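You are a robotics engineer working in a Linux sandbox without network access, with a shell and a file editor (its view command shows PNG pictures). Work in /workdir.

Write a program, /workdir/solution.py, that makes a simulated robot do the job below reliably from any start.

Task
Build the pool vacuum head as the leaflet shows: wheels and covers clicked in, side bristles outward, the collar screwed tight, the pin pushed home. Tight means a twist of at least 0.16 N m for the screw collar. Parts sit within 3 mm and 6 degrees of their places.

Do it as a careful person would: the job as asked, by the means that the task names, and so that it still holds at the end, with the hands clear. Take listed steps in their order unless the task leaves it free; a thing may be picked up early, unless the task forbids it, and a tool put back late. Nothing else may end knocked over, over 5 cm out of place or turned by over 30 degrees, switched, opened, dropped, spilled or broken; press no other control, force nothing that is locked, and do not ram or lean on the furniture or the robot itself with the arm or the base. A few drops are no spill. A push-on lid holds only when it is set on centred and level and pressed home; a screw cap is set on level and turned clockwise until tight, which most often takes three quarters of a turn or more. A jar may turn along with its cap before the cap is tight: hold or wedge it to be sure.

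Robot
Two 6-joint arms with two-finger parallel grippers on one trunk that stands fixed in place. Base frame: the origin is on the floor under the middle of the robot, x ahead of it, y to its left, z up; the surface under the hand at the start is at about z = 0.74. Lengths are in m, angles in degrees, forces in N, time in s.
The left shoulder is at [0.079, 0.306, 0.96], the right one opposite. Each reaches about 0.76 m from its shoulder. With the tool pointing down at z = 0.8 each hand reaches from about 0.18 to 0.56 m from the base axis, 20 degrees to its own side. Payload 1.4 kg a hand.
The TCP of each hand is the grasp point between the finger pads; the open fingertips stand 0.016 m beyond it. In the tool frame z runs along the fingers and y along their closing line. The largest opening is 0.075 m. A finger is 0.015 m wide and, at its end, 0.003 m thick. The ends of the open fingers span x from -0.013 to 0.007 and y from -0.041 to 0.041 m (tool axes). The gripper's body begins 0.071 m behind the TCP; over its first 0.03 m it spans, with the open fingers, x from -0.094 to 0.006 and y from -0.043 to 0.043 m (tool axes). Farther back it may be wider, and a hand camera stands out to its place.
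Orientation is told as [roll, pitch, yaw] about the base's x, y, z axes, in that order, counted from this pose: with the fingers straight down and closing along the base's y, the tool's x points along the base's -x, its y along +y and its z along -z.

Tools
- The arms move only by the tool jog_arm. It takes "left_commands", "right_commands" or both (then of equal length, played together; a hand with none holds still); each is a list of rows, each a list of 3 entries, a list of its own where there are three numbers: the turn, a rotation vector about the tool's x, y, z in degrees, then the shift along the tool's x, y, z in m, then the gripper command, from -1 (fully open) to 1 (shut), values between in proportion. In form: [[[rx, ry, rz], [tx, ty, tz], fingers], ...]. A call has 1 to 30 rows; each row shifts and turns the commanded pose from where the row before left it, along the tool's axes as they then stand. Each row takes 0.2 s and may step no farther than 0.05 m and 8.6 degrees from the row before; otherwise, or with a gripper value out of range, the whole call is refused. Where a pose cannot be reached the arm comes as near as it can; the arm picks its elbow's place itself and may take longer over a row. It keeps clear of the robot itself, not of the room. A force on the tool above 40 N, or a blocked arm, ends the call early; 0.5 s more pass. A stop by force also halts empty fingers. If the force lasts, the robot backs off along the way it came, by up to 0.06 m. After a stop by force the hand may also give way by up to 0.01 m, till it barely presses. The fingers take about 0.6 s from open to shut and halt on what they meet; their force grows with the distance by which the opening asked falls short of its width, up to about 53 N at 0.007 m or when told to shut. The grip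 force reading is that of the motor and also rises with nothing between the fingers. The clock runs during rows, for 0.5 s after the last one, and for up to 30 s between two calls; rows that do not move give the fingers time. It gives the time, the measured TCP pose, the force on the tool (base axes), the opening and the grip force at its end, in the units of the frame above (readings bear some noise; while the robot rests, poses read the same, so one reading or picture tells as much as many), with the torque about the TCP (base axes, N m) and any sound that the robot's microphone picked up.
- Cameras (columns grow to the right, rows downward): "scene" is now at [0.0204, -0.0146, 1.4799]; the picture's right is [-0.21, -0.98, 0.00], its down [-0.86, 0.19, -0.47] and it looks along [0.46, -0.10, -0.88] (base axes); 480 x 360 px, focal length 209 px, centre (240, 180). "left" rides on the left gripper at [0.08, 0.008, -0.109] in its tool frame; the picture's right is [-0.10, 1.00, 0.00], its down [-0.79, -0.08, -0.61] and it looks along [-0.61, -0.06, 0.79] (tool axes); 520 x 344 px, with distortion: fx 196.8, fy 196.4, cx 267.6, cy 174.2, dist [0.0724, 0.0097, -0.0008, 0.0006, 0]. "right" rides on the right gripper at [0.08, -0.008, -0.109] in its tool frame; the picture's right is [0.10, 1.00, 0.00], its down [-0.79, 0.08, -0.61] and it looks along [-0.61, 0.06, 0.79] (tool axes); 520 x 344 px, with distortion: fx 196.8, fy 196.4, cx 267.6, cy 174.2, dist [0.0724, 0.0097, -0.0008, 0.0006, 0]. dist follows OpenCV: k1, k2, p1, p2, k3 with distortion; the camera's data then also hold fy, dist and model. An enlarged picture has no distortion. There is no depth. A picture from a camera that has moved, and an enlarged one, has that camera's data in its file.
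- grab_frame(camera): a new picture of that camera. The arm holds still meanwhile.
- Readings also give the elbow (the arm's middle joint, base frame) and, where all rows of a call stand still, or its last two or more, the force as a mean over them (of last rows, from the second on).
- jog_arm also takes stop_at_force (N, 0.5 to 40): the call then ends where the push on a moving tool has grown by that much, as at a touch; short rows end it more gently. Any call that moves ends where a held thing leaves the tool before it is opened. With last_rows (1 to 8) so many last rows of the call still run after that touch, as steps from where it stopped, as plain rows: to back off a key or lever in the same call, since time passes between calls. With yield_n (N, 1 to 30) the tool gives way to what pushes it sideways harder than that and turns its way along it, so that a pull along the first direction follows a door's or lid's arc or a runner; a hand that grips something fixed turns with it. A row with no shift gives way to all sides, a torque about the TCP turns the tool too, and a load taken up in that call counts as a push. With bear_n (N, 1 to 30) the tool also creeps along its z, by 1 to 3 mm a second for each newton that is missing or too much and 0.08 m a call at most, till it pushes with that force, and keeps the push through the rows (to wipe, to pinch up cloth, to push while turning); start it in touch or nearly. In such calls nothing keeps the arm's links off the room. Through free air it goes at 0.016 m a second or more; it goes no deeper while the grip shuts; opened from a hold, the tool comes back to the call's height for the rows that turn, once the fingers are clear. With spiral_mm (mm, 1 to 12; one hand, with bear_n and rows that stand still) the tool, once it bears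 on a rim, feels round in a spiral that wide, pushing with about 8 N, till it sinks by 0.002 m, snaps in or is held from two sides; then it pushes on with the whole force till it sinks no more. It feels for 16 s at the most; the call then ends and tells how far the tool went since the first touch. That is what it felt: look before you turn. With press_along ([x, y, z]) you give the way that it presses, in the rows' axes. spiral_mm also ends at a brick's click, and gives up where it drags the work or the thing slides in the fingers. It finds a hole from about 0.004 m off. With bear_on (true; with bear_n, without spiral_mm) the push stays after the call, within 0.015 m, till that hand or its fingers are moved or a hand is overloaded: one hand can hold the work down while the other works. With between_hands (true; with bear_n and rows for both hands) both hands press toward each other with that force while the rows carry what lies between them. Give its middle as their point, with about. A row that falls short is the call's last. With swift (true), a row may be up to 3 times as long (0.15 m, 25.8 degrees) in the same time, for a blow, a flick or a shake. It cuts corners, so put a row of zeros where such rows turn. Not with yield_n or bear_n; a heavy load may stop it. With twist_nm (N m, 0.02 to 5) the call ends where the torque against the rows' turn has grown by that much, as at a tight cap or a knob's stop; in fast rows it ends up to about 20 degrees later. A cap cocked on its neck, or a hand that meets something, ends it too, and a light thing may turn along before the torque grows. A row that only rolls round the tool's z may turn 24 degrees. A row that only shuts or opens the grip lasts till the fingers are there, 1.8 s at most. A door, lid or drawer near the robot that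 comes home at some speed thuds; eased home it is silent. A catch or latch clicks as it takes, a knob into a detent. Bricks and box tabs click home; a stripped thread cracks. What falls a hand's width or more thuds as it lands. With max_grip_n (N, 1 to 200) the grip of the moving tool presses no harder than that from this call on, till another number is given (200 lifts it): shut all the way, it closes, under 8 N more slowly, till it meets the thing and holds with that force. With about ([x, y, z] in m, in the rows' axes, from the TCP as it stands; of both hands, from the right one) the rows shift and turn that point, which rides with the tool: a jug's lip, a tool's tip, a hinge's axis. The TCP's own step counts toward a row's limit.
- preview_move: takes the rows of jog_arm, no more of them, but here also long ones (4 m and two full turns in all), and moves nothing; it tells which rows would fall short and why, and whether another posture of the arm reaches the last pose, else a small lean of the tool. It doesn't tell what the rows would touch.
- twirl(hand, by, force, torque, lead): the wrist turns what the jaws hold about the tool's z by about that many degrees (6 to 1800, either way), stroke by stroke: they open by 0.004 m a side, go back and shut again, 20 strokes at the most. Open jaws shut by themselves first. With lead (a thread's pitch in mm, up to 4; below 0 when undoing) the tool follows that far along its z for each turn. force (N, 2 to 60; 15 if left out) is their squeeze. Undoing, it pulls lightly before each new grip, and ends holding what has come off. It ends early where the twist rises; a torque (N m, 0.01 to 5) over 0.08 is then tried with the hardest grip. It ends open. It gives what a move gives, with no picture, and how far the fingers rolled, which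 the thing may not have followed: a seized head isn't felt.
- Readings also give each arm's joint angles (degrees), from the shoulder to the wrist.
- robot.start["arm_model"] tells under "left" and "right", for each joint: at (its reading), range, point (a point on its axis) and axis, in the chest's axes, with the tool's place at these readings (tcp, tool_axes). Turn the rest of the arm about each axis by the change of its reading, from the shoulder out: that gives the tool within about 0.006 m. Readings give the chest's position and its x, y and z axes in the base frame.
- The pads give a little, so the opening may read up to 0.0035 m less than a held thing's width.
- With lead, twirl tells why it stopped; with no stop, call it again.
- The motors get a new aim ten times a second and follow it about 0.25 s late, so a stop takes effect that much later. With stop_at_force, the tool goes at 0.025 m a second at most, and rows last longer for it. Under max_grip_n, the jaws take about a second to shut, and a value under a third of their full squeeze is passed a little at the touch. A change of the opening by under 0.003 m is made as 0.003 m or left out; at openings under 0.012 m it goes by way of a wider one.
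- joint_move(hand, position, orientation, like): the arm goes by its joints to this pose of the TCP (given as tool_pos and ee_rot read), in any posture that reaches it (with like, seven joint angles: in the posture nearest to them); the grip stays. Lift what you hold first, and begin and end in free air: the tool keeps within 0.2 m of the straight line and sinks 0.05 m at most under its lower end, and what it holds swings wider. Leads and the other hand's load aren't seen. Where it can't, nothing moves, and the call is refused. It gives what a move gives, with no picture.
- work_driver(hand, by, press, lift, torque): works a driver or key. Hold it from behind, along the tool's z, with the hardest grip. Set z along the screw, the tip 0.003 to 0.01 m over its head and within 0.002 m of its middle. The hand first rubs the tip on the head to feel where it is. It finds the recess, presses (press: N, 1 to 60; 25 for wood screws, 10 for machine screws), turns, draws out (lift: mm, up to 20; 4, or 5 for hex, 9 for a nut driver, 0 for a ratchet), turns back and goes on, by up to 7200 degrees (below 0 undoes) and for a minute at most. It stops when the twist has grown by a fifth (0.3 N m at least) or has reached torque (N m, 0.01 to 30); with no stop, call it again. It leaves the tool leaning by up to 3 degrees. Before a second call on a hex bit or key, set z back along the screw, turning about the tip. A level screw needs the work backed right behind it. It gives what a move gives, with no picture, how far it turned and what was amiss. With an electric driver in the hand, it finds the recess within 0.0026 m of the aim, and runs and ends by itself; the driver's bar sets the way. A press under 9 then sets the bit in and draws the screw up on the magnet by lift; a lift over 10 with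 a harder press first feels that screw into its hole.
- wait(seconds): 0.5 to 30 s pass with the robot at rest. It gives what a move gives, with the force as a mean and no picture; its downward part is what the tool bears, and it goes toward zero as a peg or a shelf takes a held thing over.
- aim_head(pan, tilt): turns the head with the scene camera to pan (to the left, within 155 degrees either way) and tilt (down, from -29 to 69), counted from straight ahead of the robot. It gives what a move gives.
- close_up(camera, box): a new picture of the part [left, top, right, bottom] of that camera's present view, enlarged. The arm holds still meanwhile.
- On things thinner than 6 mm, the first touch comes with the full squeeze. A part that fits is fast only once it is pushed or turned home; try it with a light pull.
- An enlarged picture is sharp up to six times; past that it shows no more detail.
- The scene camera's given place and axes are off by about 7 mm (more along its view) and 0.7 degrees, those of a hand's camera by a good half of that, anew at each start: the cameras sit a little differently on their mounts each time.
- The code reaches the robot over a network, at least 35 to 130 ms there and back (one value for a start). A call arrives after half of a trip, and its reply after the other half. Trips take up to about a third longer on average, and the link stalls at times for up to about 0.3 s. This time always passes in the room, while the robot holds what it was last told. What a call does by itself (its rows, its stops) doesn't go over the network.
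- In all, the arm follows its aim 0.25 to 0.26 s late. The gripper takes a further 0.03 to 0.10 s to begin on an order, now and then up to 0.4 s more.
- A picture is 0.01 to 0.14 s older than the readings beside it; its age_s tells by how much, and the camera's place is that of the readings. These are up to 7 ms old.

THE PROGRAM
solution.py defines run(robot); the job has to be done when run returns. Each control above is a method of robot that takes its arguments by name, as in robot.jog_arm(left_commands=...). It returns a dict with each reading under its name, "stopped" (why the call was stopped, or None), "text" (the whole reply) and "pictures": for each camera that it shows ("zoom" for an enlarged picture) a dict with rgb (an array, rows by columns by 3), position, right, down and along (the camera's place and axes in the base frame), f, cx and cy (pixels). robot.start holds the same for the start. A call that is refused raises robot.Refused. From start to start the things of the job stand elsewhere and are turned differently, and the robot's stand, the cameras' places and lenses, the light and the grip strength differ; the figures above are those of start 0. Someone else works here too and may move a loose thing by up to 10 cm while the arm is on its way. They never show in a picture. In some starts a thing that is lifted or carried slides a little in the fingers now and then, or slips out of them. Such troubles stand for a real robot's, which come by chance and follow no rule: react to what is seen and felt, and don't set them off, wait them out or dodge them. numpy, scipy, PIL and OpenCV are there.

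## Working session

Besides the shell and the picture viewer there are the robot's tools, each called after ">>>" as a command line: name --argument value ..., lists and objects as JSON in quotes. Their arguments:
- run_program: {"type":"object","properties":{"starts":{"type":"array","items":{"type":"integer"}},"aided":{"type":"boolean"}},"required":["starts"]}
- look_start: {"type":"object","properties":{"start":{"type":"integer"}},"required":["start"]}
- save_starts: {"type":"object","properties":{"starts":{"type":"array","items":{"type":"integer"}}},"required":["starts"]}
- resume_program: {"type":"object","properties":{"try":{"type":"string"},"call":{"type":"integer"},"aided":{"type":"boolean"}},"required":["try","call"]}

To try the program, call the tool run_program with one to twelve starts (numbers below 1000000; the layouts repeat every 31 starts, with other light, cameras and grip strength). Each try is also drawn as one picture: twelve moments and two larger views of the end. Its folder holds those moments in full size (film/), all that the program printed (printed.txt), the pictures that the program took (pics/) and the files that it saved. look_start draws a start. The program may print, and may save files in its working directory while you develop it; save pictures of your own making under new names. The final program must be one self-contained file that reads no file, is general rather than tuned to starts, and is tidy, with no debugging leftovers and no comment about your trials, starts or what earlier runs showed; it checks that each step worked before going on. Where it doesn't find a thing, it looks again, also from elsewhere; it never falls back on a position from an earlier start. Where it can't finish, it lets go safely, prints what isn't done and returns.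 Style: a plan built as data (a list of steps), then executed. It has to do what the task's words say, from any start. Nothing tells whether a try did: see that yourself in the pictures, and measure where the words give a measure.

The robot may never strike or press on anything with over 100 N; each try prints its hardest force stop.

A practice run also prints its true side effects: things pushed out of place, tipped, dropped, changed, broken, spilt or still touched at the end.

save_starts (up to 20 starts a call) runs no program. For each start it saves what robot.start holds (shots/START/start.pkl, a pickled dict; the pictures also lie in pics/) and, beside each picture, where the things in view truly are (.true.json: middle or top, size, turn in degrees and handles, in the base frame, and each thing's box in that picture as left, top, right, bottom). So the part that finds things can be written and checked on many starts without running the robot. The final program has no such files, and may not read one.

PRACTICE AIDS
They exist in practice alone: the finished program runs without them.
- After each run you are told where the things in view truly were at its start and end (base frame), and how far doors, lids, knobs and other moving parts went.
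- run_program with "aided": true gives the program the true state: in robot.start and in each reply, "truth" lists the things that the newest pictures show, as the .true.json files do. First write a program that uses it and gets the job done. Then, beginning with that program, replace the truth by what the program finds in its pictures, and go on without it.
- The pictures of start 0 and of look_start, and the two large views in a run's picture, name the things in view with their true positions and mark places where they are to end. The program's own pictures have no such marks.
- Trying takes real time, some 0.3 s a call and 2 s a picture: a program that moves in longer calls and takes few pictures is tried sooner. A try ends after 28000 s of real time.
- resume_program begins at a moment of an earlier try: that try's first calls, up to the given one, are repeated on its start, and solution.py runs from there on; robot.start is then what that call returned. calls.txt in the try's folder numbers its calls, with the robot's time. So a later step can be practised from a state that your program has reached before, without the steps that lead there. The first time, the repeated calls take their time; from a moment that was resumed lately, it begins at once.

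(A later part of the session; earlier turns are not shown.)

```bash
cd /workdir; cat src/d_arm.py
```

```text
# ---------------------------------------------------------------- the arms

JOINTS = [0, 1, 3, 4, 5, 6]
STIFFNESS = np.array([80.0, 80, 80, 10, 10, 10])
MIDDLE = np.array([30, 35, 80, 60, 90, 0]) * DEG
PARKED = np.array([-105, 0, 105, 70, 90, 0]) * DEG
PLAY = 0.18 * DEG                                       # of the turntable, to either side
STRAIGHTEST = 15 * DEG                                  # that the elbow is let be
WIDEST = 75 * MM


class Trouble(Exception):
    """Something did not go as it should; the step may be tried again."""


class Lost(Trouble):
    """A thing is not where it should be, on the table or in the hand."""


class Halted(Trouble):
    """The robot ended a move early."""


class Chain:
    """An arm's joints: a turntable, three hinges in one plane and a wrist whose two axes cross."""

    def __init__(self, model, chest):
        q = np.radians(model['at'])[JOINTS]
        points, axes = np.array(model['point'])[JOINTS] + chest, np.array(model['axis'])[JOINTS]
        self.limits = np.radians(model['range'])[JOINTS].T
        self.mirror = -np.sign(axes[0, 2])
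        self.root = np.array([*points[0, :2], points[1, 2]])
        wrist = points[4] + axes[4] * (axes[4] @ (points[5] - points[4]))
        links = np.diff([self.root, *points[1:4], wrist], axis=0) @ rz(-self.mirror * q[0])[:, ::2]
        self.stub, self.lengths = links[0, 0], np.hypot(*links[1:].T)
        self.bend = np.arctan2(*links[2]) - q[1] - q[2]
        self.tcp = np.array(model['tool_axes']) @ (np.array(model['tcp']) + chest - wrist)

    def spans(self, q, longer=0):
        """The three links as vectors in the arm's plane."""
        a = np.cumsum(q[1:4]) + [0, self.bend, 0]
        return np.array([np.sin(a), 0 * a, np.cos(a)]).T * (self.lengths + longer)[:, None]

    def levers(self, q):
        """How far out from each hinge the hand's weight hangs."""
        out = self.spans(q)[:, 0] * [1, 1, 1.7]
        return np.r_[0, np.cumsum(out[::-1])[::-1], 0, 0]

    def frames(self, q, longer=0):
        A = rz(-self.mirror * q[0])
        points = self.root + np.cumsum([[self.stub, 0, 0], *self.spans(q, longer)], axis=0) @ A.T
        B = A @ ry(q[1:4].sum() - np.pi)
        return points, A, B, B @ rx(self.mirror * (q[4] - np.pi / 2))

    def fk(self, q, longer=0):
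        points, _, _, C = self.frames(q, longer)
        R = C @ rz(self.mirror * q[5]) @ DOWN
        return pose(points[3] + R @ self.tcp, R)

    def jacobian(self, q, at=np.zeros(3)):
        """How the joints shift a point of the tool's frame, and turn the tool."""
        points, A, B, C = self.frames(q)
        axes = np.array([-self.mirror * UP, A[:, 1], A[:, 1], A[:, 1], self.mirror * B[:, 0], self.mirror * C[:, 2]])
        return np.hstack([np.cross(axes, apply(self.fk(q), at) - [self.root, *points, points[3]]), axes]).T

    def ik(self, T, bent=0.0):
        """Joint angles for one pose or many. A pose that is too far out for an elbow that stays so much bent is
        drawn in, and the elbow's angle then tells by how much it falls short."""
        x, y, z = np.moveaxis(T[..., :3, 3] - T[..., :3, :3] @ self.tcp - self.root, -1, 0)
        heading, M = np.arctan2(y, x), np.moveaxis(T[..., :3, :3] @ DOWN, (-1, -2), (1, 0))
        out, across = np.cos(heading) * M[0] + np.sin(heading) * M[1], np.cos(heading) * M[1] - np.sin(heading) * M[0]
        pitch = np.arctan2(out[2], M[2, 2]) + np.pi
        a, b, c = self.lengths
        r, z = np.hypot(x, y) - self.stub - c * np.sin(pitch), z - c * np.cos(pitch)
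        short = np.maximum(0, r - np.sqrt(np.maximum(0, a * a + b * b + 2 * a * b * np.cos(bent) - z * z)))
        r = r - short
        elbow = np.arccos(np.clip((r * r + z * z - a * a - b * b) / (2 * a * b), -1, 1))
        shoulder = np.arctan2(r, z) - np.arctan2(b * np.sin(elbow), a + b * np.cos(elbow))
        return np.stack([-self.mirror * heading, shoulder, elbow - self.bend - 10 * short,
                         pitch - shoulder - elbow + self.bend,
                         np.pi / 2 - self.mirror * np.arcsin(np.clip(across[2], -1, 1)),
                         self.mirror * np.arctan2(across[0], across[1])], -1)

    def bounds(self):
        low, high = self.limits[0] + 2 * DEG, self.limits[1] - 2 * DEG
        low[2], low[4], high[4] = max(low[2], STRAIGHTEST - self.bend), max(low[4], 25 * DEG), min(high[4], 155 * DEG)
        return low, high

    def leeway(self, q):
        """How far the tightest joint is from its end."""
        low, high = self.bounds()
        return np.minimum(q - low, high - q).min(-1)


class Calibration:
    """Where the tool truly is for given joint readings, learnt from views of the deck."""
    SPREAD = np.repeat([3 * DEG, 0.02, 0.04, 4 * MM, 10 * MM, 1.5 * DEG, 4 * MM, 1.5 * DEG, 0.08 * DEG],
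                       [6, 6, 6, 3, 3, 3, 3, 3, 1])

    def __init__(self, chain):
        self.chain, self.views = chain, []
        self.use(np.zeros(len(self.SPREAD)))

    def use(self, values):
        self.values, e = values, values * self.SPREAD
        self.zero, self.scale, self.sag = e[:18].reshape(3, 6)
        self.longer = e[18:21]
        self.base = pose(self.chain.root + e[21:24], rot(e[24:27])) @ pose(-self.chain.root)
        self.tool = pose(e[27:30], rot(e[30:33]))
        self.play = (e[33] - PLAY) * np.eye(6)[0]

    def pose(self, q, strain=0):
        q = q + self.zero + self.scale * (q - MIDDLE) + self.play * strain + self.sag * self.chain.levers(q)
        return self.base @ self.chain.fk(q, self.longer) @ self.tool

    def rough_joints(self, T):
        q = self.chain.ik(inv(self.base) @ T @ inv(self.tool), STRAIGHTEST)
        return q - self.zero - self.scale * (q - MIDDLE) - self.sag * self.chain.levers(MIDDLE)

    def joints(self, T, strain=0):
        """The readings at which the tool is at T, or as near as the arm gets."""
        wanted = self.rough_joints(T)
        q = np.clip(wanted, *self.chain.bounds())
        for _ in range(4):
            q = np.clip(q + wanted - self.rough_joints(self.pose(q, strain)), *self.chain.bounds())
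        return q

    def learn(self, q, strain, T):
        def misfit(values):
            self.use(values)
            misses = [offset(self.pose(q, strain), T) for q, strain, T in self.views]
            return np.r_[(misses / np.repeat([0.6 * MM, 0.17 * DEG], 3)).ravel(), values]
        self.views.append((q, strain, T))
        self.use(least_squares(misfit, self.values, loss='soft_l1', f_scale=2.5, max_nfev=12, ftol=1e-3).x)


class Friction:
    """How far each joint's command must lead for it to come to rest at a place, learnt from every move."""
    YIELD = np.array([0.75, 0.75, 0.75, 0.36, 0.36, 0.36])
    STICKING = np.array([0.3, 0.9, 0.5, 0.45, 0.45, 0.3]) * DEG

    def __init__(self):
        self.terms = np.array([[0] * 6, [0.45, 1.9, 0.9, 1.3, 1.1, 1.0], [0] * 6, [0, 3, 1.5, 0, 0, 0]]).T * DEG
        self.spread = np.tile(np.diag(np.array([0.6, 0.4, 1.5, 1.5]) * DEG) ** 2, (6, 1, 1))
        self.sticking = np.array([self.STICKING] * 2)

    @staticmethod
    def features(way, levers):
        out = levers - [0, 0.4, 0.25, 0, 0, 0]
        return np.array([np.ones(6), way, out, way * out]).T

    def lead(self, way, levers):
        return (self.terms * self.features(way, levers)).sum(1)

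    def learn(self, way, levers, lead):
        self.spread += np.diag(np.array([0.03, 0.02, 0.02, 0.02]) * DEG) ** 2
        for j, x in enumerate(self.features(way, levers)):
            if way[j]:
                gain = self.spread[j] @ x / (x @ self.spread[j] @ x + (0.1 * DEG) ** 2)
                self.terms[j] += gain * np.clip(lead[j] - self.terms[j] @ x, -1.5 * DEG, 1.5 * DEG)
                self.spread[j] -= np.outer(gain, x @ self.spread[j])

    def kick(self, turns):
        """How far beyond its lead a command must go, for one row, to turn each joint by so much."""
        return np.sign(turns) * np.where(turns > 0, *self.sticking) + turns / self.YIELD

    def learn_kick(self, turns, got):
        short = np.clip(np.sign(turns) * (turns - got) / self.YIELD, -DEG, DEG)
        self.sticking += 0.25 * short * [turns > 0, turns < 0]
        self.sticking = np.clip(self.sticking, self.STICKING - 0.8 * DEG, self.STICKING + 0.8 * DEG)


class Arm:
    def __init__(self, robot, side):
        self.robot, self.side = robot, side
        self.chain = Chain(robot.start['arm_model'][side], np.array(robot.start['chest position']))
        self.calibration, self.friction = Calibration(self.chain), Friction()
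        self.lens = robot.start['pictures'][side]
        self.sounds, self.fingers, self.load = '', -1.0, 0.0
        self.q, self.strain = np.zeros(6), 0.0          # strain: at which side of its play the turntable is
        self.take(robot.start)
        self.aim = self.q
        self.mount = inv(self.chain.fk(self.q)) @ given_pose(self.lens)

    def take(self, reply):
        position, turn, self.opening = (reply[f'{self.side}_{key}'] for key in ('tool_pos', 'ee_rot', 'gripper_width'))
        q = self.chain.ik(pose(position, Rotation.from_euler('xyz', turn, degrees=True).as_matrix() @ DOWN))
        self.q, self.strain, self.reply = q, np.clip(self.strain + (q - self.q)[0] / PLAY, -1, 1), reply
        self.listen(reply)
        dev_reply(self, reply)  # DEV

    def listen(self, reply):
        self.sounds += str(reply.get('heard') or '')
        if reply.get('heard'): note('HEARD', reply['heard'])  # DEV

    @property
    def T(self):
        return self.calibration.pose(self.q, self.strain)

    def picture(self, around=None, zoom=2.2):
        """The camera's whole view, or the part around a point, enlarged."""
        camera, size = self.T @ self.mount, np.array(self.lens['rgb'].shape[1::-1])
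        box, distance = [2, 0, size[0] - 2, size[1]], (camera[2, 3] - TABLE) / max(0.6, -camera[2, 2])
        if around is not None:
            point = apply(inv(camera), around)
            u = point[:2] / max(0.05, point[2])
            u = u * (1 + self.lens['dist'][0] * (u @ u)) * self.lens['f'] + [self.lens['cx'], self.lens['cy']]
            corner = np.clip(u - size / zoom / 2, 0, size - size / zoom)
            box = np.r_[corner, corner + size / zoom]
        reply = self.robot.close_up(camera=self.side, box=[int(v) for v in box])
        self.listen(reply)
        return Picture(reply['pictures']['zoom'], camera, distance)

    def send(self, aims, **options):
        """Commands these joint angles, one a row."""
        rows, A = [], self.chain.fk(self.aim)
        for self.aim in np.clip(aims, self.chain.limits[0] + 0.005, self.chain.limits[1] - 0.005):
            B = self.chain.fk(self.aim)
            turn, shift = rotvec(A[:3, :3].T @ B[:3, :3]), (B - A)[:3, 3] @ A[:3, :3]
            n = int(max(norm(turn) / (8.4 * DEG), norm(shift) / 0.049)) + 1
            rows += [[list(turn / n / DEG), list(shift @ rot(turn * i / n) / n), self.fingers] for i in range(n)]
            A = B
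        for i in range(0, len(rows), 30):
            self.take(self.robot.jog_arm(**{f'{self.side}_commands': rows[i:i + 30]}, **options))
            reason = self.reply['stopped'] or next((key for key in self.reply if 'out of reach' in key), None)
            if reason:
                self.aim = self.q + self.lead(np.zeros(6), self.q)
                self.resume()
                raise Halted(reason)

    def sag(self, q):
        return self.chain.jacobian(q)[2] * self.load / STIFFNESS

    def lead(self, way, q):
        return self.friction.lead(way, self.chain.levers(q)) + self.sag(q)

    def follow(self, path, pace=4 * DEG, moving=None, learn=True, **options):
        """Goes through these joint angles, comes to rest at the last and slackens, so that no joint creeps on.
        Joints that hardly move are left alone."""
        path = np.vstack([self.q, path])
        along = np.r_[0, np.cumsum(abs(np.diff(path, axis=0)).max(1) + 1e-9)]
        left = np.cumsum(np.r_[0, np.minimum(pace, np.array([0.5, 1.2, 2.3]) * DEG), [pace] * int(along[-1] / pace)])
        stops = np.r_[0, along[-1] - left[left < along[-1]][::-1]]
        Q = np.array([np.interp(stops, along, joint) for joint in path.T]).T
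        way, ways = np.zeros(6), []
        for i in range(len(Q) - 1):
            ahead = Q[min(i + 3, len(Q) - 1)] - Q[i]
            way = np.where(abs(ahead) > 0.15 * DEG, np.sign(ahead), np.where(way, way, np.sign(Q[-1] - Q[i])))
            ways.append(way)
        moving = np.ptp(Q, axis=0) > 0.3 * DEG if moving is None else moving
        aims = [Q[0] + self.lead(0.8 * ways[0], Q[0])] + [q + self.lead(way, q) for q, way in zip(Q[1:], ways)]
        slack = np.where(moving, Q[-1], self.q) + self.lead(np.zeros(6), Q[-1])
        self.send([*np.where(moving, aims + aims[-1:] * 2, self.aim), slack], **options)
        way = way * (moving & (way * (self.q - Q[max(0, len(Q) - 5)]) > 0.7 * DEG) & learn)
        dev_move(self, path, way, aims[-1])  # DEV
        self.friction.learn(way, self.chain.levers(self.q), aims[-1] - self.q - self.sag(self.q))

    def line(self, T, pace=3 * DEG, learn=True):
        """Moves the tool straight to T."""
        start = self.T
        step = offset(start, T)
        n = int(max(norm(step[:3]) / 0.015, norm(step[3:]) / (5 * DEG))) + 1
        turns = self.calibration.joints(T, self.strain) - self.q
        moving = abs(turns) > 0.3 * DEG
        strain = np.sign(turns[0]) if moving[0] else self.strain
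        path = [self.calibration.joints(moved(start, step * i / n), strain) for i in range(1, n + 1)]
        self.follow(np.where(moving, path, self.q), pace, moving, learn)

    def corrections(self, T, at, joints):
        """The turns of these joints that bring a point of the tool to its place in T; with the last joint, the
        tool's heading too. Also how fast each joint moves the point."""
        now, rows = self.T, [0, 1, 2, 5][:len(joints)]
        lever = np.array([1, 1, 1, 0.04, 0.04, 0.04])
        J = (self.chain.jacobian(self.q, at) * lever[:, None])[rows]
        miss = (np.r_[apply(T, at) - apply(now, at), offset(now, T)[3:]] * lever)[rows]
        turns = np.zeros(6)
        turns[joints] = np.linalg.lstsq(J[:, joints], miss, rcond=0.02)[0]
        return turns, np.linalg.norm(J, axis=0)

    def nudge(self, turns):
        """Turns joints by small angles. A steady pull would make them jump, so they get a short kick."""
        if turns[:3].any():
            turns = turns * (np.arange(6) < 3)
        far = abs(turns) > np.array([0.3, 1.1, 1.1, 1.1, 1.1, 1.1]) * DEG
        if far.any():
            return self.follow(self.q + turns * far, 1.2 * DEG, far, learn=False)
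        start = self.q
        slack, kick = (start + self.lead(way, start) for way in (np.zeros(6), np.sign(turns)))
        self.send([slack, kick + self.friction.kick(turns), slack, slack])
        self.friction.learn_kick(turns, self.q - start)
        dev_kick(self, turns, start)  # DEV

    def trim(self, T, at, tolerance, joints=(1, 3, 4, 5), later=0):
        """Brings a point of the tool to its place in T, but for some turns that are left for later."""
        for _ in range(12):
            turns, levers = self.corrections(T, at, list(joints))
            off = abs(turns - later) * levers > tolerance
            if not off.any():
                break
            self.nudge((turns - later) * off)
        note('trim', _, (turns - later) * levers * 1e3)  # DEV

    def press(self, force, at, beyond=np.zeros(3), rows=6):
        """Pushes with that force (base axes) at a point of the tool, having gone on by `beyond`."""
        J = self.chain.jacobian(self.q, at)
        goal = self.q + np.linalg.solve(J, np.r_[beyond, 0, 0, 0])
        torque = J[:3].T @ force
        way = np.clip(torque / STIFFNESS / (2 * DEG), -1, 1) * [1, 1, 1, 0, 0, 0]
        self.send([*np.linspace(self.aim, goal + torque / STIFFNESS + self.lead(way, goal), rows + 1)[1:]])

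    def stir(self, force, sideways, at):
        """Pushes with that force, while a second one circles round it and grows to the size of those two."""
        circling = np.tile(circle(7), (4, 1)) * np.linspace(0.4, 1, 28)[:, None]
        torques = (force + circling @ sideways) @ self.chain.jacobian(self.q, at)[:3]
        self.send(self.q + torques / STIFFNESS + self.lead(np.zeros(6), self.q))

    def resists(self, way):
        """Whether the last joint, turned that way, stays put under a twist of about 0.3 N m."""
        start, last = self.q, np.arange(6) == 5
        self.send([start + self.lead(way * last, start) + way * last * a * DEG for a in (0.9, 1.8, 2.6, 2.6, 2.6)])
        note('resists', (self.q - start) / DEG, np.round(self.reply[self.side + '_moment'], 2).tolist())  # DEV
        return way * (self.q - start)[5] < 0.9 * DEG

    def relax(self, rows=3):
        self.send(np.linspace(self.aim, self.q + self.lead(np.zeros(6), self.q), rows + 1)[1:])

    def rise(self, height):
        self.line(shifted(self.T, UP * height), learn=False)

    def prepare(self, width):
        """Has the fingers open that wide during the next move."""
        self.fingers = float(np.clip(1 - 2 * width / WIDEST, -1, 1))

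    def open(self, width):
        self.prepare(width)
        self.send([self.aim] * 3)

    def shut(self, squeeze):
        self.fingers = 1.0
        self.send([self.aim] * 5, max_grip_n=squeeze)

    def resume(self):
        """Gives the robot the commanded pose anew, as rows only tell it changes."""
        T = self.chain.fk(self.aim)
        turn = Rotation.from_matrix(T[:3, :3] @ DOWN).as_euler('xyz', degrees=True)
        with suppress(self.robot.Refused):
            self.take(self.robot.joint_move(hand=self.side, position=list(T[:3, 3]), orientation=list(turn),
                                            like=list(np.insert(self.aim / DEG, 2, 0))))
```

```bash
cd /workdir; cat src/e_bench.py
```

```text
# ---------------------------------------------------------------- what is where

def leaflet_shape():
    """The room that the leaflet takes up behind the deck."""
    s = Shape()
    for i in range(6):
        s.box((255 + 15 * i, 420), (-225, 225), (0, 50 + 50 * i), False)
    return s


def trunk_shape():
    """The room that the robot's own stand and shoulders take up."""
    s = Shape()
    s.box((-150, 170), (-450, 450), (740, 900), False)
    for y in (-300, 0, 300):
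        s.drum(70, 900, 1080, at=(60 * bool(y), y))
    return s


def berth_shape(radius, top):
    """The room that is kept clear around a tall part, which is easily knocked over."""
    s = Shape()
    s.drum(radius, 0, top)
    return s


LEAFLET = leaflet_shape()
BERTHS = {FORK: berth_shape(29, 70), SWIVEL: berth_shape(27, 33)}
UNSEEN = block_shape(300, 700, 124)                     # the room in which the tallest part may stand
TRUNK = trunk_shape(), pose()


def level(T):
    return turned(T, turn_onto(T[:3, 2], UP))


def apart(A, B):
    return norm((A - B)[:2, 3])


@dataclass(eq=False)
class Thing:
    kind: Kind
    T: np.ndarray
    askew: bool = False                                 # it does not lie in its usual way


class Bench:
    """The deck, the parts fitted to it (in its frame) and the loose things on the table."""

    def __init__(self, robot):
        self.robot, self.deck, self.middle = robot, None, None
        self.fitted, self.loose, self.mistaken, self.carried = [], [], [], None

    def assembly(self, without=None):
        return [(DECK.shape, self.deck)] + [(t.kind.shape, self.deck @ t.T) for t in self.fitted if t is not without]

    def solids(self, without=None, near=None):
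        things = [(t.kind.shape, t.T) for t in self.loose if t is not without]
        return [(s, T) for s, T in self.assembly(without) + things
                if near is None or apart(T, near) < (0.3 if s in (DECK.shape, TRAY.shape) else 0.15)]

    def obstacles(self, without=None):
        berths = [(BERTHS[t.kind], level(t.T)) for t in self.loose
                  if t is not without and t.kind in BERTHS and t.T[2, 2] > 0.9]
        return self.solids(without) + berths + [(LEAFLET, pose(self.middle)), TRUNK]

    def airspace(self):
        """The obstacles, and all the room that the fork may take up if it has not been found."""
        return self.obstacles() + [(UNSEEN, pose(self.middle + [0.1, 0, 0]))] * self.missing(FORK)

    def top(self):
        return max(apply(T, np.vstack(shape.corners))[:, 2].max() for shape, T in self.assembly())

    def on_table(self, P, inset=0.0):
        x, y = np.moveaxis(P[..., :2] - self.middle[:2], -1, 0)
        return ((x > inset - 0.195) & (x < 0.42 - inset) & (abs(y) < 0.645 - inset)
                & ((x < 0.265 - inset) | (abs(y) > 0.235 + inset)))

    def missing(self, kind):
        return max(1, len(kind.seats)) - sum(t.kind is kind for t in self.loose + self.fitted) - (self.carried is kind)

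    def overview(self):
        """Finds the deck and the loose things with the scene camera."""
        pic = mosaic(self.robot)
        P = pic.ground(TABLE + PLATE)
        ahead = ((abs(P[..., 0] - 0.42) < 0.32) & (abs(P[..., 1]) < 0.5)).astype(np.float32)
        guesses = [DECK.lying(rz(a * DEG), *pic.on_plane(u, UP * (TABLE + PLATE))[:2])
                   for u in blobs(pic, DECK, ahead, 1) for a in range(-40, 41, 2)]
        if not guesses:
            raise Trouble('the deck is not in sight')
        others = []
        T = search(DECK_PLATE, 'blue', guesses, pic, others, 0.14)[0][1]
        T = fit(DECK_PLATE, T, [pic], belief((10, 10, 8), (0.2, 0.2, 5)), others, (10, 6, 3), tone='blue')[0]
        T, quality = fit(DECK.shape, T, [pic], belief((10, 10, 8), (0.2, 0.2, 5)), others, (3, 2))
        if quality < 0.2:
            raise Trouble('the deck is not in sight')
        flat = shifted(level(T), UP * (TABLE + PLATE - T[2, 3]))
        pic.T = flat @ inv(T) @ pic.T
        if self.deck is None or apart(flat, self.deck) > 0.02 or angle(flat[:3, :3].T @ self.deck[:3, :3]) > 3 * DEG:
            self.deck = flat
        if self.middle is None:
            self.middle = np.array([*flat[:2, 3], TABLE])
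        self.survey(pic, [], 2.0, self.mistaken)

    def survey(self, pic, hand, radius, mistaken=(), around=None):
        """Finds anew all the loose things that the picture shows within that radius."""
        P = pic.ground(TABLE + 0.015)
        around = pose(self.middle) if around is None else around
        free = self.on_table(P) & (np.linalg.norm(P[..., :2] - around[:2, 3], axis=2) < radius)
        self.loose = [t for t in self.loose if apart(t.T, around) > radius - 0.02 or t.askew
                      or t.kind in (TRAY, STAND) and hand
                      or share_seen(t.kind.shape, t.T, pic, hand + self.solids(t, t.T)) < 0.7]
        for shape, T in hand + self.assembly():
            free &= cv2.dilate(pic.cover(shape, T), np.ones((5, 5))) == 0
        for kinds in ([FORK], [SWIVEL], [COLLAR], [TRAY], [RING, COVER, PIN], [STAND], [BRUSH, WEIGHT, WHEEL]):
            kinds = [kind for kind in kinds if self.missing(kind) > 0]
            unclaimed = free.copy()
            for thing in self.loose:
                if thing.kind not in (TRAY, STAND) or STAND in kinds:
                    unclaimed &= cv2.dilate(pic.cover(thing.kind.shape, thing.T), np.ones((5, 5))) == 0
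            found = [f for kind in kinds for f in self.candidates(kind, pic, hand, unclaimed.astype(np.float32))]
            for score, kind, T in sorted(found, key=lambda f: f[1].plain - f[0]):
                if (self.missing(kind) > 0 and score > kind.plain and not self.taken(kind, T, pic)
                        and not any(k is kind and apart(T, M) < 0.025 for k, M in mistaken)):
                    self.loose.append(Thing(kind, kind.like(T, self.deck)))
                    dev_fit('survey', kind.name, score, T)  # DEV

    def candidates(self, kind, pic, hand, free):
        heights = {FORK: (0.02, 0.06, 0.11), SWIVEL: (0.01, 0.055)}.get(kind, [kind.lying(np.eye(3), 0, 0)[2, 3] - TABLE])
        for u in blobs(pic, kind, free, 14 if kind.tone in ('white', 'grey', 'dark') else 3 + self.missing(kind)):
            places = [pic.on_plane(u, UP * (TABLE + h)) for h in heights]
            guesses = [T for p in places for T in kind.guesses(*p[:2], {TRAY: 5, FORK: 30}.get(kind, 15))]
            others = hand + [(t.kind.shape, t.T) for t in self.loose
                             if t.kind in (FORK, SWIVEL) and apart(t.T, guesses[0]) < 0.2]
            score, T = match(kind, guesses, pic, others, {TRAY: 0.13, FORK: 0.04}.get(kind, 0.025))[0]
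            if share_seen(kind.shape, T, pic, others) > 0.35:
                yield score, kind, T

    def taken(self, kind, T, pic):
        """Whether another thing already accounts for that place or for that part of the picture."""
        mask = pic.cover(kind.shape, T)
        return any(apart(T, t.T) < 0.024 or (mask & pic.cover(t.kind.shape, t.T)).sum() > 0.6 * mask.sum()
                   for t in self.loose if (t.kind.tone == 'card') == (kind.tone == 'card'))

    def match_fallen(self, kind, pic, u, hand):
        """The best poses of a part that lies in any way, on the table or on the deck, about that pixel."""
        over_deck = (abs(apply(inv(self.deck), pic.on_plane(u, UP * (TABLE + PLATE + 0.015)))[:2]) < [0.075, 0.18]).all()
        rests = [kind.lying(R, 0, 0, (PLATE + 3 * MM) * over_deck) for R in kind.tumbles()]
        guesses = [pose(pic.on_plane(u, T[:3, 3]), T[:3, :3]) for T in rests]
        others = hand + [(t.kind.shape, t.T) for t in self.loose if t.kind in BERTHS]
        return match(kind, guesses, pic, others, 0.04 if kind is FORK else 0.022, 8, belief(7, 10))

    def suspects(self, kind, pic, hand):
        """The places at which the picture may show a fallen part, the likeliest first."""
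        free = self.on_table(pic.ground(TABLE + 0.015))
        fitted = [(t.kind.shape, self.deck @ t.T) for t in self.fitted if t.kind.tone == kind.tone]
        for shape, T in hand + fitted + [(t.kind.shape, t.T) for t in self.loose if t.kind in PARTS]:
            free &= cv2.dilate(pic.cover(shape, T), np.ones((5, 5))) == 0
        found = [self.match_fallen(kind, pic, u, hand)[0] for u in blobs(pic, kind, free.astype(np.float32), 6)]
        note('suspects', [(round(s, 2), np.round(T[:3, 3] * 1e3).tolist()) for s, T in found])  # DEV
        return [T for score, T in sorted(found, key=lambda f: -f[0])
                if score > 0.85 * kind.plain and not self.accounted_for(kind, T)]

    def accounted_for(self, kind, T):
        known = [(t.kind, t.T) for t in self.loose] + [(t.kind, self.deck @ t.T) for t in self.fitted]
        return any(k.tone == kind.tone and norm((T - M)[:3, 3]) < 12 * MM for k, M in known)

    def identify(self, kind, point, views):
        """Measures a fallen part in whole and enlarged pictures from several sides; False if it is not there."""
        others, pics = self.solids(near=pose(point)), [close for _, close in views]

        def fitted(T):
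            T = fit(kind.shape, T, pics, belief(10, 10), others, (8, 5, 3, 2))[0]
            T, quality = measure(kind.shape, T, pics, belief(10, 10), others)
            return np.mean([rating(kind, T, quality, pic, others) for pic in pics]), T

        def evidence(T):
            """Counts edges that are there against those that are not; in doubt the part is upright."""
            return sum(len(visible(kind.shape, T, pic, others)[0]) * (
                likeness(kind.shape, kind.tone, T, pic, others)[0, 0, 0] - 0.3 + 0.008 * T[2, 2]) for pic in pics)
        starts = [T for wide, _ in views for _, T in self.match_fallen(kind, wide, wide.project(point), [])[:4]]
        score, T = max(map(fitted, starts), key=lambda f: f[0])
        turned_over = [T @ pose(R=R) for R in spins('x', [180]) + spins('y', range(0, 360, 90 if kind is PIN else 180))]
        T = max((fitted(T)[1] for T in turned_over), key=evidence)
        for pic in pics: dev_fit('fallen', kind.name, score, T, pic, kind.shape, others)  # DEV
        if score < 0.9 * kind.plain or self.accounted_for(kind, T):
            return False
        self.loose.append(Thing(kind, T, askew=True))
        return True

    def inspect(self, arm, thing, rough):
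        """Measures a loose thing with the hand's camera; False if it is not there."""
        kind, hand = thing.kind, [(hand_shape(arm.opening), arm.T)]
        others, poses = hand + self.solids(thing, thing.T), [thing.T]
        if rough:
            wide = arm.picture()
            guesses = poses if thing.askew else kind.guesses(*thing.T[:2, 3], 12)
            poses = [T for _, T in match(kind, guesses, wide, hand, 0.03, 5)]
        close = arm.picture(poses[0][:3, 3], 1.7 if kind is FORK else 2.5)
        info, found = belief((5, 5, 3), (4, 4, 8) if kind is WHEEL or thing.askew else (1, 1, 8)), []
        expected = (lambda T: T) if thing.askew else kind.settled
        for T in poses:
            T, quality = fit(kind.shape, T, [close], info, others, (4, 2, 1, 0.6), expected(T))
            found.append((rating(kind, T, quality, close, others), T))
        T = max(found, key=lambda f: f[0])[1]
        T, quality = measure(kind.shape, T, [close], info, others, expected(T))
        score = rating(kind, T, quality, close, others)
        dev_fit('inspect', kind.name, (score, quality), T, close, kind.shape, others)  # DEV
        if quality < 0.22 or score < 0.7 * kind.plain:
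            return False
        thing.T = kind.like(T, thing.T)
        if rough:
            self.check_neighbours(wide, hand, thing)
        return True

    def check_neighbours(self, pic, hand, thing):
        for other in self.loose:
            if other is not thing and apart(other.T, thing.T) < 0.16:
                others = hand + self.solids(other, other.T)
                if share_seen(other.kind.shape, other.T, pic, others) > 0.7:
                    score, T = match(other.kind, [other.T], pic, hand, 0.025)[0]
                    if score > other.kind.plain:
                        other.T = T

    def sight_deck(self, pics, hand, reach):
        """The deck's pose, within reach of where it was, in a whole and an enlarged picture; and how well it fits."""
        dev_deck(self, pics, hand, reach)  # DEV
        others, T = hand + self.assembly()[1:], self.deck
        for reaches in [(30, 20), (12, 8), (5, 3)][reach <= 20 * MM:]:
            info = belief(reach / MM / 2, reach / MM / 8)
            T = Outline(DECK.shape, T, pics[:1], others, 'blue').fit(T, info, reaches, self.deck)[0]
        T = Outline(DECK.shape, T, pics, others, gap=8).best([self.deck, T], belief(6, 2), 4, 0.005)[0]
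        T, quality = fit(DECK.shape, T, pics, belief(5, 2), others, (1.2, 0.7))
        dev_fit('deck', 'deck', quality, T, pics[-1], DECK.shape, others)  # DEV
        return T, quality

    def glimpse_deck(self, pic, hand):
        """The same from an enlarged picture alone, for when the hand has hardly moved."""
        others, info = hand + self.assembly()[1:], belief((3, 3, 0.5), (0.15, 0.15, 1))
        T = Outline(DECK.shape, self.deck, [pic], others, gap=7).best([self.deck], info, 3, 0.005, self.deck)[0]
        T, quality = fit(DECK.shape, T, [pic], info, others, (1.2, 0.6), self.deck)
        dev_fit('deck', 'glimpse', quality, T, pic, DECK.shape, others)  # DEV
        return T, quality
```

```bash
cd /workdir; cat src/f_plan.py
```

```text
# ---------------------------------------------------------------- room to move

def cloud(shape, gap):
    """Points, about gap apart, along the edges and across the faces of the shape's solids."""
    points = []
    for corners in shape.corners:
        for a, b, c in corners[ConvexHull(corners).simplices]:
            n = int(max(norm(a - b), norm(b - c), norm(c - a)) / gap) + 1
            w = grid(np.arange(n + 1), np.arange(n + 1)) / n
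            w = w[w.sum(1) <= 1.001]
            points.append(a + w @ [b - a, c - a])
    points = np.vstack(points)
    points = points[np.argsort(-np.linalg.norm(points - points.mean(0), axis=1))]
    return points[np.unique(np.round(points / gap), axis=0, return_index=True)[1]].astype(np.float32)


@lru_cache(maxsize=256)
def finger_cloud(width):
    """The fingers, shut on a thing of that width and let go of it."""
    shut, loose = (cloud(finger_shape(w), 4 * MM) for w in (width + 3 * MM, min(WIDEST, width + 14 * MM)))
    keep = np.arange(len(shut)) % 4 == 0
    return np.r_[shut[(shut[:, 2] > 0) | keep], loose[loose[:, 2] > 0], loose[loose[:, 2] <= 0][::3]]


def body_cloud():
    s = Shape()
    s.box((-94, 8), (-47, 47), (-105, -68), False)
    s.drum(38, -200, -105, at=(-44, 0))
    s.box((66, 97), (-23, 23), (-128, -95), False)
    s.box((0, 66), (-15, 15), (-135, -112), False)
    return cloud(s, 15 * MM)


BODY = body_cloud()
GUARDS = np.array([(x, y * c, z, r) for c in SIGNS for x, y, z, r in (      # balls that the robot keeps off its stand
    (-3, 35, -5, 36), (-3, 50, -49, 35), (77, 5, -128, 41), (-82, 46, -60, 40))]) * MM
STAND_EDGE = np.array([0.143, 0.85])
EYE, SIGHT = np.array([80, 0, -109]) * MM, unit([-0.42, 0, 0.9])


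def placed(poses, points):
    poses = poses.astype(np.float32)
    return points @ poses[..., :3, :3].swapaxes(-1, -2) + poses[..., None, :3, 3]


class Relief:
    """The height of whatever stands on the table, with a narrow, a middling and a wide margin around it."""
    CELL, CORNER = 2 * MM, np.float32([-0.4, -1.0])

    def __init__(self, solids):
        top = np.full((1000, 700), TABLE, np.float32)
        for P in sorted((apply(T, c) for shape, T in solids for c in shape.corners), key=lambda P: P[:, 2].max()):
            hull = cv2.convexHull(np.round((P[:, :2] - self.CORNER) / self.CELL).astype(np.int32))
            cv2.fillConvexPoly(top, hull, float(max(TABLE, P[:, 2].max())))
        self.maps = [cv2.dilate(top, cv2.getStructuringElement(cv2.MORPH_ELLIPSE, (n, n))) for n in (3, 9, 19)]

    def gap(self, P, margin):
        """How high the lowest of the points P is over what is under it."""
        cell = np.clip((P[..., :2] - self.CORNER) / self.CELL + 0.5, 0, [699, 999]).astype(int)
        return (P[..., 2] - self.maps[margin][cell[..., 1], cell[..., 0]]).min(-1)


def reach_cost(arm, tools, shifts):
    """How awkward the tool poses are for the arm, also when so shifted; infinite where it can't take them."""
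    leeway = np.min([arm.chain.leeway(arm.calibration.rough_joints(pose(d) @ tools)) for d in shifts], 0)
    lean = np.arccos(np.clip(-tools[..., 2, 2], -1, 1))
    x, z = np.moveaxis(np.maximum(placed(tools, GUARDS[:, :3])[..., ::2] - STAND_EDGE, 0), -1, 0)
    room = (np.hypot(x, z) - GUARDS[:, 3]).min(-1)
    cost = ((lean / (30 * DEG)) ** 2 + (np.maximum(0, 22 * DEG - leeway) / (14 * DEG)) ** 2
            + (np.maximum(0, 50 * MM - room) / (20 * MM)) ** 2)
    return np.where((leeway > 2 * DEG) & (lean < 58 * DEG) & (room > 12 * MM), cost, np.inf)


def crowding_cost(tools, width, relief):
    """How near the hand comes to things, and whether they block its camera; infinite where it would touch."""
    fingers, body = placed(tools, finger_cloud(width)), placed(tools, BODY)
    sight = placed(tools, np.float32(np.linspace(EYE, FINGERTIPS, 14)[:-2]))
    cost = 0.8 * (relief.gap(fingers, 1) < 0) + 1.0 * (relief.gap(body, 2) < 15 * MM) + 1.5 * (relief.gap(sight, 0) < 0)
    return np.where((relief.gap(fingers, 0) > 0.5 * MM) & (relief.gap(body, 1) > 5 * MM), cost, np.inf)


def hold_costs(arm, poses, turns, holds, relief, shifts):
    """For each pose of a part and each hold: the cost with the best of the turns, and the tool's pose."""
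    poses, turns, costs, chosen = np.array(poses)[:, None], np.array([pose(R=R) for R in turns]), [], []
    for hold in holds:
        tools = poses @ (turns @ hold.tool)
        cost, downward = np.full(tools.shape[:2], np.inf), tools[..., 2, 2] < -0.5
        cost[downward] = reach_cost(arm, tools[downward], shifts)
        cost[np.argsort(np.argsort(cost, -1), -1) >= max(3, 200 // len(poses))] = np.inf
        reached = np.isfinite(cost)
        batches = np.array_split(tools[reached], reached.sum() // 300 + 1)
        cost[reached] += hold.cost + np.concatenate([crowding_cost(batch, hold.width, relief) for batch in batches])
        best = np.arange(len(poses)), cost.argmin(1)
        costs.append(cost[best])
        chosen.append(tools[best])
    return np.stack(costs, 1), np.stack(chosen, 1)


class Route:
    """The cheapest ways to bring a part of some kind to a seat, if need be by setting it down on the way.
    With `clear_of` it has to be set down, and well away from that pose."""
    RELAY = 4.0
    LIFTS = (UP * 0, UP * 0.045)

    def __init__(self, bench, arms, kind, seat, clear_of=None):
        self.bench, self.arms, self.kind, self.seat, self.clear_of = bench, arms, kind, seat, clear_of
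        self.spots, self.relays, self.holds, self.rests = None, 0, kind.pinches, kind.rests
        if any(t.askew and t.kind is kind for t in bench.loose):
            self.widen()

    def widen(self):
        """Takes in the ways to right a part."""
        kind = self.kind
        self.spots, self.holds, self.rests = None, kind.pinches + kind.rolled_pinches(), [*kind.rests, *kind.attitudes()]

    def to_seat(self, arm, holds, relief, hover=True):
        kind, inward = self.kind, self.bench.deck[:3, :3] @ self.kind.inward
        before = -inward * (kind.gates[0][0] + 12) * MM
        T = shifted(self.bench.deck @ self.seat, -inward * kind.short * MM)
        shifts = (0 * UP, before, before + UP * 0.02) if hover else [0 * UP]
        cost, tools = hold_costs(arm, [T], kind.either or kind.same, holds, relief, shifts)
        return np.where([hold.fits for hold in holds], cost[0], np.inf), tools[0]

    def places(self, relief, R):
        """Free places on the table for a part that lies so; for one that is put aside, also far from there."""
        places = grid(np.arange(0.24, 0.62, 0.012), np.arange(-0.6, 0.6, 0.012), [TABLE + MM])
        radius = np.linalg.norm(np.vstack(self.kind.shape.corners) @ R[:2].T, axis=1).max()
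        ring = np.c_[np.r_[circle(12), circle(6) / 2] * radius, np.zeros(18)]
        free = self.bench.on_table(places, radius + 0.015) & (relief.gap(places[:, None] + ring, 2) > 0)
        if self.clear_of is None:
            free &= abs(places[:, 1]) < 0.42
        else:
            free &= np.linalg.norm(places - self.clear_of[:3, 3], axis=1) > 0.24
        places = places[free, :2]
        return places[spread(places, 28, np.linalg.norm(places - [0.3, 0], axis=1).argmin(), 0.04)] if free.any() else []

    def find_spots(self, thing):
        """Poses in which to set the part down, and what it costs to go on from each."""
        kind, relief = self.kind, Relief(self.bench.obstacles(thing))
        lies = [(kind.lying(rz(a * DEG) @ R, x, y, 0), self.RELAY + 4 * bool(i)) for i, R in enumerate(self.rests)
                for x, y in self.places(relief, R)[:28 if i < len(kind.rests) else 16]
                for a in range(0, max(1, 360 if i else kind.period), 30)]
        if not lies:
            raise Trouble('there is no free place on the table')
        poses, tolls = (np.array(x) for x in zip(*lies))
        there = np.array([hold_costs(arm, poses, kind.same, self.holds, relief, self.LIFTS)[0] for arm in self.arms])
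        onward = direct = np.array([self.to_seat(arm, self.holds, relief)[0] for arm in self.arms])
        for _ in range(4):
            rest = tolls + (there + onward[:, None]).min((0, 2))
            onward = np.minimum(direct, (there + rest[:, None]).min(1))
        if self.clear_of is not None:
            others = [t.T for t in self.bench.loose if t is not thing] + [self.bench.deck @ S for S in BRUSH.seats]
            rest = np.minimum(rest, 20) / 4 + [(0.25 / min(apart(T, other) for other in others)) ** 2 for T in poses]
            onward = (there + rest[:, None]).min(1)
        self.spots = poses, rest, onward

    def options(self, thing):
        """Every way to take the thing: its cost, the arm, the hold and the tool's pose."""
        kind, relief = self.kind, Relief(self.bench.obstacles(thing))
        sunk = UP * max(0, TABLE - kind.bottom(thing.T))
        for i, arm in enumerate(self.arms):
            cost, tools = hold_costs(arm, [shifted(thing.T, sunk)], kind.same, self.holds, relief, self.LIFTS)
            onward = self.spots[2][i] if self.spots else self.to_seat(arm, self.holds, relief)[0]
            for c, hold, tool in zip(cost[0] + onward, self.holds, tools[0]):
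                yield c, arm, hold, shifted(tool, -sunk)

    def pick(self, thing, near=None):
        """The best way to take the thing; one near a given arm and pose is preferred."""
        def rank(option):
            cost, arm, _, tool = option
            return cost + 0.7 * (near is not None and (near[0] is not arm or angle((inv(tool) @ near[1])[:3, :3]) > 0.26))
        best = min(self.options(thing), key=rank)
        if not self.spots and (best[0] > self.RELAY + 1 or self.clear_of is not None):
            self.find_spots(thing)
            best = min(self.options(thing), key=rank)
        return best

    def choose(self, things):
        """The thing that is best taken next."""
        things = sorted(things, key=lambda thing: min(option[0] for option in self.options(thing)))
        if self.pick(things[0])[0] > self.RELAY + 1:
            things.sort(key=lambda thing: self.pick(thing)[0])
        return things[0]

    def place(self, arm, hold, afresh=False):
        """Where to take a part that is so held: the tool's pose there, and whether that is at the seat."""
        relief = Relief(self.bench.obstacles())
        (cost,), (tool,) = self.to_seat(arm, [hold], relief)
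        if not np.isfinite(cost):
            (cost,), (tool,) = self.to_seat(arm, [hold], relief, hover=False)
            cost += 3
        cost += 100 * afresh
        if cost > self.RELAY + 2 + 2 * self.relays:
            if not self.spots:
                self.find_spots(None)
            poses, rest, _ = self.spots
            costs, tools = hold_costs(arm, poses, self.kind.same, [hold], relief, self.LIFTS)
            costs = costs[:, 0] + np.minimum(rest, 50) + 2 * np.linalg.norm(poses[:, :2, 3] - arm.T[:2, 3], axis=1)
            if costs.min() < cost:
                self.relays += 1
                return tools[costs.argmin(), 0], False
        if np.isfinite(cost):
            return tool, True
        if self.rests is not self.kind.rests:
            raise Trouble('there is no place within reach for it')
        self.widen()
        return self.place(arm, hold, afresh)


def best_hold(arms, busy, poses, holds, relief, spans=(1,)):
    """The arm, and its tool's poses, with which to hold a part through a span of successive ones of these poses."""
    options = []
    for arm in arms:
        cost, tools = hold_costs(arm, poses, [np.eye(3)], holds, relief, (0 * UP, 0.025 * UP))
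        options += [(cost[i:i + span, j].max() + 0.7 * (arm is not busy) - span / 2, arm, tools[i:i + span, j])
                    for span in spans for i, j in np.ndindex(len(poses) - span + 1, len(holds))]
    cost, arm, tools = min(options, key=lambda o: o[0])
    note('best hold', '%.1f' % cost, len(tools), arm.side, arm.calibration.joints(tools[0]) / DEG, arm.calibration.joints(tools[-1]) / DEG)  # DEV
    if not np.isfinite(cost):
        raise Trouble('neither hand gets at it')
    return arm, tools


def best_pull(arms, thing, relief):
    """The arm, the tool's pose with the fingertips on or just behind a part, and the way to draw it from there."""
    kind, options = thing.kind, []
    top, half = np.r_[thing.T[:2, 3], kind.top(thing.T) - MM], abs(kind.shape.corners[0]).max(0)
    for arm in arms:
        x, y, _ = top - arm.chain.root
        heading = rz(np.arctan2(y, x))
        turns = [heading @ ry(-a) @ rz(h) @ DOWN for a, h in grid(np.arange(20, 58, 6), [-90, -45, 0, 45, 90]) * DEG]
        for aside in (0, -25, 25, -45, 45):
            out = heading @ rz(aside * DEG)[:, 0]
            track = top - np.outer(np.linspace(0, 0.08, 9), out)
            if relief.gap(track * [1, 1, 0] + UP * (TABLE + MM), 2) < 0:
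                continue
            for beyond in np.linspace(0, (half / np.maximum(abs(out @ thing.T[:3, :3]), 1e-6)).min() + 8 * MM, 6):
                tools = np.array([pose(top + out * beyond, R) @ pose([0, 0, -16 * MM]) for R in turns])
                cost = reach_cost(arm, tools, (0 * UP, 0.025 * UP, -0.07 * out)) / 4 + abs(aside) / 45 - beyond / 0.01
                cost += sum(crowding_cost(pose(UP * 5 * MM - out * d) @ tools, 0, relief) for d in (0, 0.035, 0.07)) / 3
                options.append((cost.min(), arm, tools[cost.argmin()], -0.07 * out))
    cost, *best = min(options, key=lambda o: o[0], default=[np.inf])
    if not np.isfinite(cost):
        raise Trouble(f'the {kind.name} is out of reach')
    return best


def spread(points, count, first, least=0.0):
    """Indices of up to so many points that lie far from each other."""
    chosen, distance = [first], np.linalg.norm(points - points[first], axis=1)
    while len(chosen) < count and distance.max() > least:
        chosen.append(distance.argmax())
        distance = np.minimum(distance, np.linalg.norm(points - points[chosen[-1]], axis=1))
    return chosen


def viewpoints(arm, point, distances, relief, clear=0.03):
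    """Tool poses from which the hand's camera looks down at the point past the fingertips, and their joints."""
    tools = np.array([pose(point, rz(h) @ ry(-a) @ rx(b) @ DOWN) @ pose(-EYE - SIGHT * d) for h, a, b, d in
                      grid(np.arange(0, 360, 15) * DEG, np.array([-30, -15, 0, 12, 25]) * DEG,
                           np.array([-15, 0, 15]) * DEG, distances)])
    q = arm.calibration.rough_joints(tools)
    good = arm.chain.leeway(q) > 12 * DEG
    good[good] = relief.gap(placed(tools[good], np.r_[BODY, finger_cloud(WIDEST)]), 2) > clear
    return tools[good], q[good]


def way_over(arm, goal, relief, load):
    """The lowest path by which the tool, with a load's points, passes from over its place to over the goal."""
    width = max(arm.opening, (1 - arm.fingers) * WIDEST / 2)
    points = np.r_[BODY, finger_cloud(round(width, 3))[::3], load].astype(np.float32)
    ends, best = (arm.T, goal), (np.inf, None)
    for height in np.arange(min(T[2, 3] for T in ends), 1.1, 0.012):
        a, b = (arm.calibration.joints(shifted(T, UP * max(0, height - T[2, 3]))) for T in ends)
        middle = arm.calibration.pose((a + b) / 2)
        outward = unit((middle[:3, 3] - arm.chain.root) * [1, 1, 0])
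        for detour in (0, -0.06, 0.06, -0.12, -0.18) if apart(*ends) > 0.12 else (0,):
            via = arm.calibration.joints(shifted(middle, outward * detour + UP * max(0, height - middle[2, 3])))
            path = np.r_[np.linspace(a, via, 16), np.linspace(via, b, 16)[1:]]
            cost = height + 0.15 * abs(detour)
            if cost < best[0] and relief.gap(placed(np.array([arm.calibration.pose(q) for q in path]), points),
                                             2).min() > 12 * MM:
                best = cost, (a, via, b)
        if height > best[0]:
            break
    if best[1] is None:
        raise Trouble('there is no free way')
    return best[1]
```

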